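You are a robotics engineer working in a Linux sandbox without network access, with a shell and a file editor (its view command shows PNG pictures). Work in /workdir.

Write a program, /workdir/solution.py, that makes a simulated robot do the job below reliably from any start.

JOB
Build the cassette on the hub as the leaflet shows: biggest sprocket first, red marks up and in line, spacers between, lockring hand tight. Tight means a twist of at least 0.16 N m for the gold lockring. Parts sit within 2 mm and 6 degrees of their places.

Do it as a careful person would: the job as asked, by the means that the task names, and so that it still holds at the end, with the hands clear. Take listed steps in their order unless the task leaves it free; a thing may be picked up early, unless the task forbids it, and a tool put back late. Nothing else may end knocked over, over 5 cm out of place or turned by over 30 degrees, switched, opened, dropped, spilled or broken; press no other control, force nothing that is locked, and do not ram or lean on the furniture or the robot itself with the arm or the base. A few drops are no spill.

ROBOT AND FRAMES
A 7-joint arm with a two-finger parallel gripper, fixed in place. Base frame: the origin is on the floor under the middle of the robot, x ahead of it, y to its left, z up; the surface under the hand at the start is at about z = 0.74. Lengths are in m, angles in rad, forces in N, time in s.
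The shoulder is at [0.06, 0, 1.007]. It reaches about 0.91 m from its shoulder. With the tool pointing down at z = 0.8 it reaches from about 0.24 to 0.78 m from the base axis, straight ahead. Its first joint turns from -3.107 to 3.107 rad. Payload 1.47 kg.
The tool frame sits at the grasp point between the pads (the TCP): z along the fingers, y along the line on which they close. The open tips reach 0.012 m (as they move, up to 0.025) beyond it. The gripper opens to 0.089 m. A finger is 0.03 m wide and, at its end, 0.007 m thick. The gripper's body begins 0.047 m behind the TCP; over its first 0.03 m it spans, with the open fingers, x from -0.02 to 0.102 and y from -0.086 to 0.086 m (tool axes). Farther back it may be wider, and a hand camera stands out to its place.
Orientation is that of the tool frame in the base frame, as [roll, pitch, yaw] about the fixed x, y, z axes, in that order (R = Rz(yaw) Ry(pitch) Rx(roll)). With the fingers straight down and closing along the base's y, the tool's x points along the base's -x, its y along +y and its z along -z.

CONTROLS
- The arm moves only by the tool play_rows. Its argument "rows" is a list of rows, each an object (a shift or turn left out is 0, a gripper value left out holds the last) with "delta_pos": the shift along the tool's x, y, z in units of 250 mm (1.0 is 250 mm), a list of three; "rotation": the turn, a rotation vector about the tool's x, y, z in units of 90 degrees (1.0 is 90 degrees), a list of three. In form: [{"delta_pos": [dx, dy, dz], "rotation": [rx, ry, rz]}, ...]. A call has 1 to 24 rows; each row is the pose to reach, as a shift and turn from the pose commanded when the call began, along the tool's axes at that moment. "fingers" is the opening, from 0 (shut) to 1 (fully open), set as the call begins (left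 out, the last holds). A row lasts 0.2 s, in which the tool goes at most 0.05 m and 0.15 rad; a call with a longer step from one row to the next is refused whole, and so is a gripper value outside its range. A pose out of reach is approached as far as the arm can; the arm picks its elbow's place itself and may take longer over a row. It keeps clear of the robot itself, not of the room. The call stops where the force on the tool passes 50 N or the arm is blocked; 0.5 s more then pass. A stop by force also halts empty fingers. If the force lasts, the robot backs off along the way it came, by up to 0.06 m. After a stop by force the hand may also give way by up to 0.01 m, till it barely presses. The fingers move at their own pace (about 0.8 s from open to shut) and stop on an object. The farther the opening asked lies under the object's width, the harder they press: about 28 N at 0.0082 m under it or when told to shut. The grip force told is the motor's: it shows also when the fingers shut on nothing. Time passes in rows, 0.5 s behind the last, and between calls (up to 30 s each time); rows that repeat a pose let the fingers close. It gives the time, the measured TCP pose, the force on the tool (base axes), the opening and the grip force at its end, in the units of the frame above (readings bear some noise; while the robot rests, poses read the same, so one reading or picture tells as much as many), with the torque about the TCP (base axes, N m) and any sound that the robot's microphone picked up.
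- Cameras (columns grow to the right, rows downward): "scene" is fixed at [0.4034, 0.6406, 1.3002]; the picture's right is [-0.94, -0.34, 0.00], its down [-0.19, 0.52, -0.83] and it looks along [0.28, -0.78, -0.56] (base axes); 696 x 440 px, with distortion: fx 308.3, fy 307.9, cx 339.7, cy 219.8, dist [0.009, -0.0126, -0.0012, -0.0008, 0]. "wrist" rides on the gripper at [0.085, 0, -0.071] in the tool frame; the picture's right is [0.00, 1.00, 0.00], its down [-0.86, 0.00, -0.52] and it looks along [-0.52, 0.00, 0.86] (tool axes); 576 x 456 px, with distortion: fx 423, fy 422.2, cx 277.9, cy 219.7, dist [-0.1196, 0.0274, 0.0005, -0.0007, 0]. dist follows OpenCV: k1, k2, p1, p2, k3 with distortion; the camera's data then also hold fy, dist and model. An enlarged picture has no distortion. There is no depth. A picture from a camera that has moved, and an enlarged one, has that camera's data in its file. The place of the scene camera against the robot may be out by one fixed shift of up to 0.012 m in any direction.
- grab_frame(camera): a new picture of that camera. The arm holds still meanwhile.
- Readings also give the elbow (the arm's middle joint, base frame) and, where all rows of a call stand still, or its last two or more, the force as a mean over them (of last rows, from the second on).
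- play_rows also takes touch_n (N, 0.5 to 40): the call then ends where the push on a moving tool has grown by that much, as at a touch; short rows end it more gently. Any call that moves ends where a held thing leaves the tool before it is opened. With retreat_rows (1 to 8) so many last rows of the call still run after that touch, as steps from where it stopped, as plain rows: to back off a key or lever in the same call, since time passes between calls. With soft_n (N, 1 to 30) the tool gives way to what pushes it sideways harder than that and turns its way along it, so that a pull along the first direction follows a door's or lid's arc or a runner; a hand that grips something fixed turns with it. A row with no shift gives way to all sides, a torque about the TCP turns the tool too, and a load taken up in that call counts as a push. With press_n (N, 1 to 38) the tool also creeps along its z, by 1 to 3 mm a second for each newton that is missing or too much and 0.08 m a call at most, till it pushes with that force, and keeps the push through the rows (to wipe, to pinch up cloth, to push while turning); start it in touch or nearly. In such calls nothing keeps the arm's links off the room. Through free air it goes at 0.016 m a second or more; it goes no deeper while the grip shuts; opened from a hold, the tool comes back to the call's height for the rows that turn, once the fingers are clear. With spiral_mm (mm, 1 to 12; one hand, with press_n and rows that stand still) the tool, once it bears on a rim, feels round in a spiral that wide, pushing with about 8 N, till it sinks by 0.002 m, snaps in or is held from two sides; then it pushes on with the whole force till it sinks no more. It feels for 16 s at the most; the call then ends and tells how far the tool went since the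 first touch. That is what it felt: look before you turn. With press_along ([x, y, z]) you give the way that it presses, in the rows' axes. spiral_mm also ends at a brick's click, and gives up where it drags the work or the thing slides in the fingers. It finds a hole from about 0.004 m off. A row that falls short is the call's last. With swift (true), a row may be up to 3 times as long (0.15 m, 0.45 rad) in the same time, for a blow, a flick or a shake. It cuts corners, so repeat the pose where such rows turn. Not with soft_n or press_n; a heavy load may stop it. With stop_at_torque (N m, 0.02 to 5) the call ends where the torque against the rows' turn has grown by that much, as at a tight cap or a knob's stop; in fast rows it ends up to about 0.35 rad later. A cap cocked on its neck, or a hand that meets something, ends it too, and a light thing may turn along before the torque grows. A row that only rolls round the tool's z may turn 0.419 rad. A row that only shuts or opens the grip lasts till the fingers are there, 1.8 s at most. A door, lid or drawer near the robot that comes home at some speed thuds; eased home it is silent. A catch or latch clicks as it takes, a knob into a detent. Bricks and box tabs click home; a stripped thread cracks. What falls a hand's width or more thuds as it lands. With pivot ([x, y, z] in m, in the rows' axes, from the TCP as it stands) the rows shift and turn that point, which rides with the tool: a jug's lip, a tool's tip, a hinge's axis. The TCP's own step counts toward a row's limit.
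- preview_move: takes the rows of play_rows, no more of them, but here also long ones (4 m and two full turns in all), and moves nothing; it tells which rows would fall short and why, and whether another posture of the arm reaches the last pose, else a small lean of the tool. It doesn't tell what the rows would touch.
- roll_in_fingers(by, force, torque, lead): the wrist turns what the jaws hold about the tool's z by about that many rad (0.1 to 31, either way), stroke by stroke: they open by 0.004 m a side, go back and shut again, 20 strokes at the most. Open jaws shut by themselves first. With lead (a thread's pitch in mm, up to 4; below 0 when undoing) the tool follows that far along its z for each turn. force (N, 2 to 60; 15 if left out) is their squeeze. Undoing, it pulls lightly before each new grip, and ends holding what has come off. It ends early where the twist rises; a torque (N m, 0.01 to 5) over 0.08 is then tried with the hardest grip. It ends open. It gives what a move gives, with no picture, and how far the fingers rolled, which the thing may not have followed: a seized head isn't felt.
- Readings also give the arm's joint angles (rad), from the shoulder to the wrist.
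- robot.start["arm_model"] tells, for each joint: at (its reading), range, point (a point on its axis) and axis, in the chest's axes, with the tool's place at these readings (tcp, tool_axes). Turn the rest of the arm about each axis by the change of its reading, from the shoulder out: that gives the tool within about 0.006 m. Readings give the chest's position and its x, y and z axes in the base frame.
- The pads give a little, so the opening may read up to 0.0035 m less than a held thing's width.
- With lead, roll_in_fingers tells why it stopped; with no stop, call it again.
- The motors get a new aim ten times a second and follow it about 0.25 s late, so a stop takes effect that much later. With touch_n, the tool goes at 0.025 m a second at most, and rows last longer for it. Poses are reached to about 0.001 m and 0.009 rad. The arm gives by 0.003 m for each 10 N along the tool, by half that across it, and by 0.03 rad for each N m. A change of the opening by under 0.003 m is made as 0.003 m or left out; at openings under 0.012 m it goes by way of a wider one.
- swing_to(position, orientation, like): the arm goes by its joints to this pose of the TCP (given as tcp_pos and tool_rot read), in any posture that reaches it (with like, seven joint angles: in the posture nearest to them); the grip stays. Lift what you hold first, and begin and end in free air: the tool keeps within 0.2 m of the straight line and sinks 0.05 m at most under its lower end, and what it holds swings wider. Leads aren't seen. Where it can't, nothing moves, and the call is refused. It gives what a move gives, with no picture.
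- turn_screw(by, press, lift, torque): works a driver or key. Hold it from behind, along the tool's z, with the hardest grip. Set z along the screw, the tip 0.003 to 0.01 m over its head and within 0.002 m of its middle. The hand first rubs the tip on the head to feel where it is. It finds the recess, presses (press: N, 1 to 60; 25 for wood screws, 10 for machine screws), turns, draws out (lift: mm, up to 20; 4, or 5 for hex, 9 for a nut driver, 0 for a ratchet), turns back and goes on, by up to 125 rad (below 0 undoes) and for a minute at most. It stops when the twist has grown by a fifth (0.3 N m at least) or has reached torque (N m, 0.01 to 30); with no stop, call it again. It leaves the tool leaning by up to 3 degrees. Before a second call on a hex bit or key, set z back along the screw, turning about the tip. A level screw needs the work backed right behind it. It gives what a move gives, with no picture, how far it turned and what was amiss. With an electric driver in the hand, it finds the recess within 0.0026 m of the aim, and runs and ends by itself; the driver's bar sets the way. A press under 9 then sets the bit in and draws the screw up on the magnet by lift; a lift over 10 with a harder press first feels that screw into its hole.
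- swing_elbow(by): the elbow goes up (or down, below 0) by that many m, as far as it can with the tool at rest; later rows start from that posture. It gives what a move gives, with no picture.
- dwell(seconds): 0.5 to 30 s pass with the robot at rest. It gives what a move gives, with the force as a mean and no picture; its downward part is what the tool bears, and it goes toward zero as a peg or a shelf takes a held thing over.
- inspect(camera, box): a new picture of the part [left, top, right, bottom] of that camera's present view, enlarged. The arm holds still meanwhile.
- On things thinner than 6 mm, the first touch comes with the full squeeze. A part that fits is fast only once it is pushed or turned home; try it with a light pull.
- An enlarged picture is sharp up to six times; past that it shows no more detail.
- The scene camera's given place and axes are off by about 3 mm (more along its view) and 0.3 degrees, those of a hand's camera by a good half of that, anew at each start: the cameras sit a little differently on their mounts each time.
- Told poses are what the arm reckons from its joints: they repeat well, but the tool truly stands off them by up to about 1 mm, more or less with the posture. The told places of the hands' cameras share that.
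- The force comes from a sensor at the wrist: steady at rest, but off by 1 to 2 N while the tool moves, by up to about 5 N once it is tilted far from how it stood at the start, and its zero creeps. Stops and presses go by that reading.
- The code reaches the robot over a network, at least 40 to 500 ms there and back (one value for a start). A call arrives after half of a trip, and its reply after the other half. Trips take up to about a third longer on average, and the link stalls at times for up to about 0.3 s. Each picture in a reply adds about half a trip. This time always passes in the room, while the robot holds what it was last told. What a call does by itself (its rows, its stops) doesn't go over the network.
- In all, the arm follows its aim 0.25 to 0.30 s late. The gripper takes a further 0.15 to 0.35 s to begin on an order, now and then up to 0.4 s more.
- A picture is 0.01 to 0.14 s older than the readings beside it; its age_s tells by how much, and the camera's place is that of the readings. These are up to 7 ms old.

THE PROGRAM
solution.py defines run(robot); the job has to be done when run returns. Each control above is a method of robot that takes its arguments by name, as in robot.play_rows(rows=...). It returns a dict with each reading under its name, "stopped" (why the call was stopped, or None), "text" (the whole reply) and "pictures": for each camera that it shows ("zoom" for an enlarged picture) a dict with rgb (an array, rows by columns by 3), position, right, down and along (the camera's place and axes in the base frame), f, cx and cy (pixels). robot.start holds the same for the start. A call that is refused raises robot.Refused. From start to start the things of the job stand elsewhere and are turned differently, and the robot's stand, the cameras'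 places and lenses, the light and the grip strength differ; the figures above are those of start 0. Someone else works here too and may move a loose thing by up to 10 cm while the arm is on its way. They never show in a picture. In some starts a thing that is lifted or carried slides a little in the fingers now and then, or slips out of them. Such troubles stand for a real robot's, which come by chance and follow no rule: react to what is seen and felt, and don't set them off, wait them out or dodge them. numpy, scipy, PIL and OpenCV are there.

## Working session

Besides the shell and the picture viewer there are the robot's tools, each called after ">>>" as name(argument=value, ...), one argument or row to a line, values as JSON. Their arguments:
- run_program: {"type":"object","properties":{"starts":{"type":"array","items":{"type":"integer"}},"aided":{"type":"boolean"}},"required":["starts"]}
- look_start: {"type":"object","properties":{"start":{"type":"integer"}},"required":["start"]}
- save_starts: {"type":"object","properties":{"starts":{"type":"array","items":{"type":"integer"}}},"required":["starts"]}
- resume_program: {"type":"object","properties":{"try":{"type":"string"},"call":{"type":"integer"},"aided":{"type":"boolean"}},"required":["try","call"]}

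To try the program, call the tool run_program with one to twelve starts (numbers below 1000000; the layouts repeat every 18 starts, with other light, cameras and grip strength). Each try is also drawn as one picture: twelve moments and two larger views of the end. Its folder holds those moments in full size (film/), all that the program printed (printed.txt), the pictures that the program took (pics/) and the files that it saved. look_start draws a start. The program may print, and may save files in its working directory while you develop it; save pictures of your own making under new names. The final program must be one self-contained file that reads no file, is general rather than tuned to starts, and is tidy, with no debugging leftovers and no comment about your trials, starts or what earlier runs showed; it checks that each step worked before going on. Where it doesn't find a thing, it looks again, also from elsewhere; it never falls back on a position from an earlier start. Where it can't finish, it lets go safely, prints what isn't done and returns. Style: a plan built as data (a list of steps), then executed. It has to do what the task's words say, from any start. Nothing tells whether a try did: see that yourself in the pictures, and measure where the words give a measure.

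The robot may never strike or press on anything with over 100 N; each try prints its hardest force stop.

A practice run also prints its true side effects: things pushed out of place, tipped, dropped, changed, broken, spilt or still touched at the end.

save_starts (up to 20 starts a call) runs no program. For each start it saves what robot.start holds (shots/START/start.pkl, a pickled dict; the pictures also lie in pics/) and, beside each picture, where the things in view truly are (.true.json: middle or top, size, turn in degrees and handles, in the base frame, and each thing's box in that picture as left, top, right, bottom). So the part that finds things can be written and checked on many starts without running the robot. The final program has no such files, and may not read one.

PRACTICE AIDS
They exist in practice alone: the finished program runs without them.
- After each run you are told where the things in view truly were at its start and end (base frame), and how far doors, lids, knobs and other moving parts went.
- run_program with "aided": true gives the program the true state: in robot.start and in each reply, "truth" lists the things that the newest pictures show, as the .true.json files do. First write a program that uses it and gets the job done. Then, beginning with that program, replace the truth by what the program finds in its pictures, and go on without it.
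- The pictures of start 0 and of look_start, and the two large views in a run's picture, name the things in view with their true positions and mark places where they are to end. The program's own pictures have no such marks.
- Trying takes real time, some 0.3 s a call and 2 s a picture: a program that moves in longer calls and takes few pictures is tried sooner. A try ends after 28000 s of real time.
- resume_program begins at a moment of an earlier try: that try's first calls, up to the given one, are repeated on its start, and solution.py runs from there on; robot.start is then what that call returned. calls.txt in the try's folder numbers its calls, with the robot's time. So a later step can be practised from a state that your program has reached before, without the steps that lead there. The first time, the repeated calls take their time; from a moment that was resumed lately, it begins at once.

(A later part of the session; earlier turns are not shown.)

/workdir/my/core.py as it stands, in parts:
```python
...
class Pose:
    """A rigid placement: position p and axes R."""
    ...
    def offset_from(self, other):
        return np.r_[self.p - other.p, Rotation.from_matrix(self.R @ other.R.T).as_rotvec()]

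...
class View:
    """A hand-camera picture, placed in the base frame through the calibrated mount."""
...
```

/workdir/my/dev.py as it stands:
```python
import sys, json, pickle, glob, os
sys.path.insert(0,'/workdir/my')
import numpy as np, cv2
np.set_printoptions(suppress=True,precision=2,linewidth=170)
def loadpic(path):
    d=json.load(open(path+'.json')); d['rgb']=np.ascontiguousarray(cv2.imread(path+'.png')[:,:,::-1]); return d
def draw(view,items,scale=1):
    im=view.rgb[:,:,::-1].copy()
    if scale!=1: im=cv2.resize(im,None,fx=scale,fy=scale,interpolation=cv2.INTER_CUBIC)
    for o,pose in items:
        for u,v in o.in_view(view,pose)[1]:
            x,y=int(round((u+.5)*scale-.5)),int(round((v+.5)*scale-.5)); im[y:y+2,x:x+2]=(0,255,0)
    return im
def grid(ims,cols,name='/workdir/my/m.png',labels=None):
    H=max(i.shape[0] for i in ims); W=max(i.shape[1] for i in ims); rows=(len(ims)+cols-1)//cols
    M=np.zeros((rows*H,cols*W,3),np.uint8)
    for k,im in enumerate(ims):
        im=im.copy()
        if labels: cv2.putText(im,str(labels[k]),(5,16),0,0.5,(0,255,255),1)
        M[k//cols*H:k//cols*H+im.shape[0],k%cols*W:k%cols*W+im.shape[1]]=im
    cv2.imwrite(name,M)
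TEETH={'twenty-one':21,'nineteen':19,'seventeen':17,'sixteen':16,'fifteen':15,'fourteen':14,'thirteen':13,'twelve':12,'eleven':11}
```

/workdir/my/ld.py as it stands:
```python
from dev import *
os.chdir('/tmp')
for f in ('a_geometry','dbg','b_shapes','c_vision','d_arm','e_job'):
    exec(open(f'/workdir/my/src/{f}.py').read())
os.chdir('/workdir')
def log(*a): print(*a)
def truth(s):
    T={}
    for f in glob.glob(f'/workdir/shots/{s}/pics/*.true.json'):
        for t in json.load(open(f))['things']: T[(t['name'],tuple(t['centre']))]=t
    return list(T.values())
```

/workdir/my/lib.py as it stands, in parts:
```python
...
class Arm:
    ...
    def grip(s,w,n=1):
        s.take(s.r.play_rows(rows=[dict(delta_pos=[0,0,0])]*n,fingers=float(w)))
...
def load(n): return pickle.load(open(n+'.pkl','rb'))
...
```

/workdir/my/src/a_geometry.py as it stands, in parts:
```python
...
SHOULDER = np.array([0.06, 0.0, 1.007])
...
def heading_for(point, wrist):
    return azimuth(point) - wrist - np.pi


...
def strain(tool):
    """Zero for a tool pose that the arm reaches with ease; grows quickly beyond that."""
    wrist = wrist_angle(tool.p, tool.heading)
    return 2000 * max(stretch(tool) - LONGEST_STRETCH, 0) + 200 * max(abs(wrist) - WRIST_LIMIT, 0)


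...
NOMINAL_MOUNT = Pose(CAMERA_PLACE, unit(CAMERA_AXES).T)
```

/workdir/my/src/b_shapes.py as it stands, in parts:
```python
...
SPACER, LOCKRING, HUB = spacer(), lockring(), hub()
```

```bash
cd /workdir; grep -v "mean force" runs/021_start1/log.txt | cut -c1-200 | sed -e 's/ t [0-9.]* p \[[^]]*\]//' -e 's/ q \[.*//'
```

```text
  start err [-0.34 -0.17 -0.26 -1.32 -2.9  -1.43] F [-0.8, -0.5, 0.4] T [0.09, -0.12, 0.0] w 0.0389 g 28.2
   seen [-0.25  0.13 26.36] [-0.21 -0.03] 0.7766245603561401 truth []
  wound err [ 0.19 -0.37 -0.36  2.64 -4.55  0.64] F [-1.1, -0.7, 0.3] T [0.1, -0.15, 0.0] w 0.0389 g 28.0
  down 20 h 19.74 err [-0.11 -0.07 -0.26  0.73 -3.97  0.62] F [-0.9, -0.8, 0.4] T [0.12, -0.12, -0.01] w 0.0389 g 28.1
  down 18 h 17.64 err [ 0.29  0.03 -0.36  0.73 -3.97  0.62] F [-0.5, -1.0, 0.6] T [0.15, -0.07, -0.01] w 0.0389 g 27.6
  down 17 h 16.94 err [-0.01 -0.27 -0.06  0.73 -3.97  0.62] F [-0.6, -0.9, 0.5] T [0.14, -0.09, 0.0] w 0.0389 g 28.0
  down 16 h 15.64 err [-0.01 -0.17 -0.36  0.73 -3.97  0.62] F [-0.9, -0.9, 0.5] T [0.13, -0.13, 0.0] w 0.0389 g 27.8
  down 15 h 14.74 err [ 0.09 -0.07 -0.26  0.73 -3.97 -0.38] F [-0.5, -1.3, 0.9] T [0.13, -0.08, -0.01] w 0.0389 g 27.7
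  down 14 h 14.74 err [ 0.09 -0.07  0.74  0.73 -3.97 -0.38] F [-1.0, -1.4, 3.2] T [0.12, -0.11, -0.03] w 0.0389 g 27.7
   seen [ 0.46  0.01 14.35] [ 0.05 -0.21] 0.7721314430236816 truth []
  stroke 0.0 total 1.2 h 14.54 err [-0.23 -0.33  0.74 -2.3  -4.03 -5.36] F [-0.9, -0.8, 3.6] T [0.07, -0.09, 0.03] w 0.0389 g 27.9
  stroke 0.1 total 2.4 h 14.24 err [-0.53 -0.11  0.65  0.74 -1.21 -4.39] F [-3.5, -2.2, 4.5] T [0.1, -0.03, 0.04] w 0.0389 g 28.0
  stroke 0.2 total 3.6 h 14.04 err [-0.41  0.19  0.65  0.42  3.16  0.62] F [-0.7, -0.5, 3.4] T [0.11, -0.07, 0.02] w 0.0389 g 27.8
  stroke 0.3 total 4.8 h 13.84 err [-0.09  0.21  0.65  5.69  1.86 -0.36] F [-0.7, -0.5, 3.5] T [0.12, -0.08, -0.01] w 0.0389 g 27.5
   seen [ 0.01  0.6  14.08] [-0.37 -0.02] 0.763052225112915 truth []
  open err [-0.39 -0.09 -0.45 -3.59  0.2  -0.4 ] F [-0.9, -0.8, 0.9] T [0.13, -0.13, 0.0] w 0.0479 g 0.1
  regrip err [-0.31 -0.17 -0.35  1.31 -2.06 -0.38] F [-1.8, -2.6, 1.2] T [0.06, -0.09, -0.01] w 0.0393 g 27.7
  stroke 1.0 total 6.0 h 12.64 err [-0.43 -0.03 -0.35 -2.44 -2.04 -0.38] F [-0.6, -1.0, 1.1] T [0.12, -0.13, -0.02] w 0.0393 g 27.8
  stroke 1.1 total 7.2 h 12.54 err [-0.33  0.19 -0.24 -1.06 -2.07 -0.38] F [-0.8, -0.9, 0.8] T [0.12, -0.11, -0.02] w 0.0393 g 28.0
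  stroke 1.2 total 8.4 h 12.34 err [-0.21  0.29 -0.24 -2.31  0.23  3.62] F [-1.3, -0.6, 0.9] T [0.08, -0.15, -0.03] w 0.0393 g 27.8
  stroke 1.3 total 9.6 h 12.04 err [-0.09 -0.09 -0.34  0.86  0.57 -0.39] F [-0.9, -0.4, 1.1] T [0.08, -0.13, -0.02] w 0.0393 g 28.1
   seen [-0.1  1.  13. ] [-0.2  -0.13] 0.7661322355270386 truth []
  open err [-0.09 -0.09 -0.34  0.86  0.57 -0.39] F [-0.8, -0.6, 1.0] T [0.09, -0.12, 0.0] w 0.0479 g 0.1
  regrip err [-0.11 -0.57 -0.44 -1.18 -3.39  0.61] F [-1.8, -2.6, 1.2] T [-0.02, -0.06, 0.0] w 0.0393 g 27.8
  stroke 2.0 total 10.8 h 11.74 err [-0.53 -0.43 -0.44 -4.66  0.81 -5.4 ] F [-3.8, -2.9, 1.8] T [0.11, -0.17, 0.03] w 0.0393 g 27.8
  stroke 2.1 total 12.0 h 11.54 err [-0.73 -0.01 -0.43  0.74 -1.21 -2.39] F [-4.1, -2.2, 2.1] T [0.05, -0.04, 0.03] w 0.0393 g 27.9
  stroke 2.2 total 13.2 h 11.54 err [-0.11  0.59 -0.23 -0.22  1.01  0.61] F [-0.9, -0.7, 0.7] T [0.07, -0.1, 0.0] w 0.0393 g 28.1
  stroke 2.3 total 14.4 h 11.34 err [ 0.31  0.21 -0.23  0.49 -0.36  1.61] F [-1.1, -0.1, 0.6] T [0.06, -0.14, -0.03] w 0.0393 g 28.1
   seen [-0.34  0.97 12.18] [-0.2  -0.21] 0.792647123336792 truth []
  open err [ 0.31  0.21 -0.23  0.49 -0.36  1.61] F [-0.9, -0.5, 0.8] T [0.08, -0.14, 0.0] w 0.0472 g 0.0
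  regrip err [-0.01 -0.97 -0.03  1.6  -1.1  -4.38] F [-1.9, -2.8, 1.1] T [0.02, -0.09, -0.01] w 0.0393 g 28.4
  stroke 3.0 total 15.6 h 11.24 err [-0.93 -0.63 -0.13 -0.29 -3.88  0.63] F [-3.9, -2.8, 1.2] T [0.1, -0.18, 0.02] w 0.0393 g 28.0
  stroke 3.1 total 16.8 h 11.04 err [-0.93  0.59 -0.12 -5.03  1.56  2.64] F [-3.6, -1.9, 1.4] T [0.04, -0.1, 0.01] w 0.0393 g 28.5
  stroke 3.2 total 18.0 h 10.84 err [-0.01  0.79 -0.12  2.56  2.52  0.61] F [-1.8, 1.9, 0.7] T [0.1, -0.13, -0.01] w 0.0393 g 27.7
  stroke 3.3 total 19.2 h 10.54 err [ 0.71 -0.09 -0.22  2.35 -1.1   3.61] F [-1.4, -0.4, 0.6] T [0.08, -0.17, 0.0] w 0.0393 g 27.7
   seen [-0.18  1.01 11.2 ] [-0.32 -0.07] 0.7770275473594666 truth []
  open err [ 0.71  0.01 -0.22  2.35 -1.1   4.61] F [-1.2, -0.5, 0.7] T [0.07, -0.18, -0.01] w 0.0472 g 0.1
  regrip err [-0.11 -1.07 -0.32 -0.9  -2.43 -2.39] F [-2.0, -2.7, 1.2] T [-0.02, -0.08, -0.01] w 0.0389 g 26.6
  stroke 4.0 total 20.4 h 10.14 err [-1.03 -0.43 -0.42 -2.83  2.94  3.58] F [-3.7, -2.5, 1.6] T [0.04, -0.12, 0.03] w 0.0389 g 27.1
  stroke 4.1 total 21.6 h 9.94 err [-0.93  0.69 -0.41  1.71  3.7   3.58] F [-4.4, -1.0, 1.6] T [0.04, -0.1, 0.03] w 0.0389 g 26.8
  stroke 4.2 total 22.8 h 9.84 err [-0.01  0.99 -0.31  4.07 -0.27 -3.42] F [-2.2, 2.3, 0.8] T [0.03, -0.12, 0.03] w 0.0389 g 26.6
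  stroke 4.3 total 24.0 h 9.45 err [ 0.71 -0.09 -0.51  5.85 -5.77 -5.42] F [1.0, 2.8, 0.6] T [0.03, -0.11, 0.03] w 0.0389 g 26.8
   seen [-0.27  0.72 10.55] [-0.25 -0.24] 0.7832453846931458 truth []
  open err [ 0.21  0.01 -0.61  2.9   2.99  3.64] F [-1.1, -0.4, 0.7] T [0.07, -0.16, -0.02] w 0.0479 g 0.0
  regrip err [ 0.09 -0.97 -0.01 -1.85 -2.15  2.6 ] F [-1.0, -1.8, 0.7] T [-0.07, -0.08, 0.0] w 0.0393 g 27.7
  stroke 5.0 total 24.3 h 9.85 err [-0.16 -0.89 -0.06 -5.72  0.74 -1.43] F [-2.6, -4.1, 1.2] T [-0.05, -0.06, 0.03] w 0.0393 g 27.8
  stroke 5.1 total 24.6 h 9.84 err [-0.54 -0.86 -0.01 -4.77  0.21 -1.42] F [-2.2, -3.5, 1.3] T [-0.02, 0.03, 0.04] w 0.0393 g 28.5
  stroke 5.2 total 24.9 h 9.75 err [-0.84 -0.67 -0.06 -8.22  0.14 -1.42] F [-3.6, -4.4, 1.5] T [-0.02, -0.21, 0.03] w 0.0393 g 27.7
  stroke 5.3 total 25.2 h 9.74 err [-0.93 -0.63 -0.01 -2.83  2.94  3.58] F [-3.3, -3.3, 1.4] T [-0.03, -0.18, 0.04] w 0.0393 g 28.0
  stroke 5.4 total 25.5 h 9.55 err [-0.89 -0.23 -0.16 -5.19  2.37 -2.4 ] F [-2.6, -2.9, 1.2] T [0.02, -0.09, 0.04] w 0.0393 g 27.7
  stroke 5.5 total 25.8 h 9.54 err [-1.02  0.02 -0.11 -3.17 -0.31  1.62] F [-3.1, -3.6, 1.1] T [0.07, -0.02, 0.02] w 0.0393 g 27.9
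  stroke 5.6 total 26.1 h 9.54 err [-1.01  0.29 -0.06 -0.4  -2.29  0.62] F [-3.9, -1.6, 0.9] T [0.01, -0.06, 0.04] w 0.0393 g 27.3
  stroke 5.7 total 26.4 h 9.44 err [-0.73  0.49 -0.1  -0.12  0.6   1.61] F [-3.3, -1.9, 1.4] T [0.0, -0.08, 0.02] w 0.0393 g 27.7
  stroke 5.8 total 26.7 h 9.44 err [-0.5   0.58 -0.05 -0.23  2.58 -1.39] F [-4.1, -2.0, 2.6] T [0.03, -0.06, 0.02] w 0.0393 g 27.6
  stroke 5.9 total 27.0 h 9.44 err [-0.21  0.75 -0.    0.54  2.54  2.61] F [-1.7, 2.4, 2.8] T [-0.06, -0.05, 0.0] w 0.0393 g 28.2
  stroke 5.10 total 27.3 h 9.34 err [ 0.02  0.59 -0.05  3.09 -0.84  4.59] F [-2.3, 2.0, 2.9] T [0.06, -0.11, 0.02] w 0.0393 g 27.8
  stroke 5.11 total 27.6 h 9.24 err [ 0.29  0.49 -0.1   3.39 -0.99  0.59] F [-2.3, 2.3, 2.5] T [0.04, -0.08, 0.03] w 0.0389 g 28.1
  stroke 5.12 total 27.9 h 9.35 err [0.48 0.43 0.05 5.92 0.91 1.59] F [-2.0, 2.9, 2.9] T [0.04, -0.01, 0.03] w 0.0389 g 27.9
  stroke 5.13 total 28.2 h 9.24 err [ 0.68  0.21 -0.    3.1   2.59  1.62] F [-1.3, 1.4, 3.3] T [0.03, -0.01, -0.01] w 0.0389 g 28.2
  stroke 5.14 total 28.5 h 9.24 err [ 0.66 -0.06  0.05  2.57 -0.36 -1.39] F [1.3, 1.7, 2.4] T [0.13, -0.04, 0.03] w 0.0389 g 28.0
  stroke 5.15 total 28.8 h 8.94 err [ 0.61 -0.49 -0.2  -1.36  0.38  2.61] F [-1.3, 0.9, 3.2] T [0.12, -0.01, 0.03] w 0.0389 g 27.7
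   seen [-0.21  0.68  9.74] [-0.22 -0.08] 0.7804305553436279 truth []
  open err [ 0.21  0.01 -1.   -1.36  0.38  2.61] F [-0.7, -0.2, 0.7] T [0.02, -0.09, 0.0] w 0.0479 g 0.0
  regrip err [-0.11 -0.57 -1.    2.18  0.81 -2.38] F [-1.1, -1.1, 1.1] T [-0.01, -0.1, -0.01] w 0.0393 g 28.1
  stroke 6.0 total 29.1 h 8.14 err [-0.26 -0.59 -0.95  3.44  1.79  2.62] F [-3.5, -2.1, 1.3] T [0.07, -0.12, 0.02] w 0.0393 g 27.9
  stroke 6.1 total 29.4 h 8.04 err [-0.44 -0.46 -1.   -1.81  1.31 -1.41] F [-3.5, -2.4, 1.6] T [0.05, -0.09, 0.04] w 0.0393 g 27.8
  stroke 6.2 total 29.7 h 7.94 err [-0.64 -0.27 -1.05 -2.83  0.12  0.6 ] F [-3.6, -2.0, 1.5] T [0.02, -0.07, 0.02] w 0.0393 g 28.1
  stroke 6.3 total 30.0 h 7.84 err [-0.73 -0.13 -1.1  -3.67  0.87 -1.4 ] F [-3.4, -2.3, 1.7] T [0.0, -0.14, 0.03] w 0.0393 g 27.4
  stroke 6.4 total 30.3 h 7.84 err [-0.79  0.07 -1.05 -2.71 -0.25 -3.38] F [-3.2, -1.9, 1.6] T [0.02, 0.09, 0.01] w 0.0393 g 27.7
  stroke 6.5 total 30.6 h 7.74 err [-0.82  0.22 -1.1  -3.41  3.28  3.6 ] F [-4.0, -0.8, 1.5] T [-0.01, -0.06, 0.03] w 0.0393 g 27.7
  stroke 6.6 total 30.9 h 7.74 err [-0.81  0.39 -1.05  0.44  1.21 -0.4 ] F [-4.3, -1.0, 1.6] T [-0.04, -0.13, 0.02] w 0.0393 g 28.0
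  stroke 6.7 total 31.2 h 7.44 err [-0.53  0.29 -1.29 -0.08  2.83 -0.4 ] F [-3.8, -0.3, 1.5] T [-0.03, -0.03, 0.02] w 0.0393 g 28.2
  stroke 6.8 total 31.5 h 7.44 err [-0.4   0.48 -1.24  2.59  4.01  0.58] F [-3.9, -0.8, 1.2] T [0.02, -0.09, 0.03] w 0.0393 g 28.0
  stroke 6.9 total 31.8 h 7.34 err [-0.21  0.55 -1.29  1.82  4.37  5.6 ] F [-1.7, 2.5, 0.6] T [0.0, -0.08, 0.0] w 0.0393 g 28.4
  stroke 6.10 total 32.1 h 7.24 err [-0.08  0.49 -1.34  3.96  0.96  2.58] F [-2.2, 2.5, 0.9] T [0.0, -0.07, 0.02] w 0.0393 g 28.2
  stroke 6.11 total 32.4 h 7.24 err [ 0.19  0.49 -1.29  2.61  1.1  -1.4 ] F [-1.9, 2.5, 0.9] T [0.01, -0.02, 0.03] w 0.0393 g 28.1
  stroke 6.12 total 32.7 h 7.14 err [ 0.18  0.33 -1.34  2.69  2.52  3.62] F [-1.7, 3.2, 1.1] T [0.01, -0.02, 0.03] w 0.0393 g 27.7
  stroke 6.13 total 33.0 h 7.14 err [ 0.38  0.21 -1.29  2.56  0.41 -1.39] F [-2.0, 2.5, 0.6] T [0.12, -0.1, 0.02] w 0.0393 g 27.8
  stroke 6.14 total 33.3 h 7.04 err [ 0.46  0.04 -1.34  0.66  0.8  -0.39] F [-1.3, 0.2, 0.5] T [0.06, -0.09, -0.02] w 0.0393 g 27.8
  stroke 6.15 total 33.6 h 7.04 err [ 0.41 -0.09 -1.29  0.49 -0.36  1.61] F [-0.8, 0.0, 0.7] T [0.06, -0.05, 0.0] w 0.0393 g 27.9
   seen [0.01 0.85 8.65] [-0.25 -0.16] 0.804848313331604 truth []
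  open err [ 0.41 -0.09 -1.29  0.49 -0.36  1.61] F [-0.3, -0.3, 0.9] T [0.05, -0.05, 0.01] w 0.0472 g 0.0
  regrip err [ 0.39 -0.57 -1.19 -0.81 -5.6   0.62] F [-0.9, -0.8, 1.4] T [-0.05, -0.08, 0.0] w 0.0393 g 27.9
  stroke 7.0 total 33.9 h 7.15 err [ 0.24 -0.79 -1.14 -3.26 -4.55 -1.39] F [-0.7, -0.6, 3.4] T [0.02, -0.1, 0.01] w 0.0393 g 27.3
  stroke 7.1 total 34.2 h 7.05 err [-0.04 -0.86 -1.19 -5.23 -4.01  0.61] F [-1.3, -0.4, 3.2] T [0.01, -0.08, 0.03] w 0.0393 g 28.2
  stroke 7.2 total 34.5 h 6.94 err [-0.14 -0.97 -1.24 -0.97  0.85 -3.4 ] F [-3.5, -2.0, 4.4] T [0.08, -0.1, 0.02] w 0.0393 g 28.0
  stroke 7.3 total 34.8 h 6.84 err [-0.53 -0.93 -1.29 -2.59 -0.04 -5.39] F [-2.5, -1.1, 4.3] T [-0.05, 0.1, 0.02] w 0.0393 g 28.1
  stroke 7.4 total 35.1 h 6.74 err [-0.69 -0.83 -1.34 -2.71 -0.25 -3.38] F [-3.2, -1.5, 4.6] T [0.04, 0.11, 0.03] w 0.0393 g 27.4
  stroke 7.5 total 35.4 h 6.65 err [-0.82 -0.58 -1.39 -4.76  2.93 -3.39] F [-2.9, -1.8, 4.3] T [0.02, -0.02, 0.0] w 0.0393 g 27.6
  stroke 7.6 total 35.7 h 6.64 err [-1.11 -0.41 -1.34  1.07 -0.93 -3.39] F [-3.3, -1.5, 4.0] T [0.06, 0.04, 0.03] w 0.0393 g 28.4
  stroke 7.7 total 36.0 h 6.74 err [-1.03 -0.21 -1.18 -1.06 -2.07 -4.38] F [-3.6, -0.3, 4.4] T [-0.06, -0.06, -0.01] w 0.0393 g 27.6
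  stroke 7.8 total 36.3 h 6.64 err [-0.9   0.08 -1.23 -2.49  4.27 -4.38] F [-3.0, -0.3, 3.8] T [0.04, -0.05, 0.01] w 0.0393 g 27.4
  stroke 7.9 total 36.6 h 6.65 err [-0.81  0.25 -1.18  0.02  5.65 -4.38] F [-2.9, 0.3, 3.6] T [0.06, 0.03, 0.0] w 0.0393 g 27.6
  stroke 7.10 total 36.9 h 6.55 err [-0.68  0.49 -1.23  2.58  4.96  0.61] F [-3.7, -0.6, 4.3] T [0.06, -0.03, 0.02] w 0.0393 g 28.0
  stroke 7.11 total 37.2 h 6.44 err [-0.51  0.59 -1.28  0.42  3.15 -1.38] F [-3.7, -0.6, 3.6] T [0.08, -0.03, 0.02] w 0.0393 g 27.5
  stroke 7.12 total 37.5 h 6.24 err [-0.02 -0.57 -1.43 -1.4   3.64  0.63] F [-1.0, -0.3, 3.3] T [0.02, -0.03, 0.01] w 0.0389 g 28.1
  stroke 7.13 total 37.8 h 6.04 err [-0.32 -0.39 -1.58  0.83 -0.99  5.6 ] F [-3.6, -1.6, 4.6] T [0.07, -0.08, 0.09] w 0.0389 g 28.3
  stroke 7.14 total 38.1 h 5.74 err [ 0.36 -0.46 -1.83 -1.66 -3.03  3.59] F [-0.5, -0.4, 1.2] T [0.05, -0.15, 0.08] w 0.0393 g 28.1
  stroke 7.15 total 38.4 h 5.65 err [ 0.11  0.21 -1.88  0.52 -5.74 11.57] F [-1.4, 2.0, 2.8] T [0.06, -0.09, 0.33] w 0.0393 g 28.1
   seen [-0.06  0.93  8.04] [-0.27 -0.27] 0.7996046543121338 truth []
  open err [ 0.41 -0.89 -3.18 -4.15  1.5   3.61] F [-0.6, -0.4, 0.9] T [0.08, -0.09, 0.0] w 0.0472 g 0.1
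  regrip err [ 0.59 -0.47 -1.48  1.02 -3.01  1.62] F [0.2, 1.2, 2.1] T [0.11, -0.13, -0.02] w 0.0389 g 28.1
  stroke 8.0 total 38.7 h 5.64 err [ 0.14 -1.09 -1.83 -2.13 -2.9   5.61] F [-0.2, -0.5, 3.9] T [0.06, -0.08, 0.18] w 0.0393 g 27.7
  stroke 8.1 total 39.0 h 5.64 err [-0.24 -0.46 -1.78  1.    1.    3.61] F [-1.4, -0.5, 4.1] T [-0.02, 0.04, 0.25] w 0.0393 g 28.0
  stroke 8.2 total 39.3 h 5.64 err [ 0.26 -1.77 -1.73 -1.53 -0.45  4.61] F [-2.7, -2.7, 4.4] T [0.0, -0.05, 0.29] w 0.0393 g 27.6
  stroke 8.3 total 39.6 h 5.85 err [-0.63 -0.83 -1.48 -4.83  2.77  8.58] F [-2.0, -0.9, 4.5] T [0.04, 0.09, 0.44] w 0.0393 g 27.3
  stroke 8.4 total 39.9 h 5.84 err [-0.39 -1.13 -1.43 -0.54  0.27 10.61] F [-2.7, -1.7, 4.9] T [0.06, 0.05, 0.48] w 0.0389 g 28.2
   seen [-0.34 -0.52  7.86] [0.22 0.  ] 0.8193549513816833 truth []
  dwell err [-0.39 -1.13 -1.43 -0.54  0.27 10.61] F [-2.6, -1.7, 4.9] T [0.05, 0.06, 0.46] w 0.0389 g 27.6
  dwell err [-0.39 -1.13 -1.43 -0.54  0.27 10.61] F [-2.7, -1.7, 4.9] T [0.06, 0.03, 0.45] w 0.0389 g 27.8
  open err [-0.39 -1.23 -1.63 -0.33  1.25 10.6 ] F [-0.9, -0.3, 1.0] T [0.05, -0.12, 0.01] w 0.0479 g 0.0
   seen [-0.29 -0.39  8.02] [-0.   -0.05] 0.8289012908935547 truth []
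[{'name': 'twenty-one tooth sprocket', 'centre': [0.595, 0.256, 0.825], 'size': [0.087, 0.087, 0.002], 'yaw': -44.0, 'tilt': 0, 'foot_top_z': [0.824, 0.826]}, {'name': 'blue spacer', 'centre': [0.596,
```

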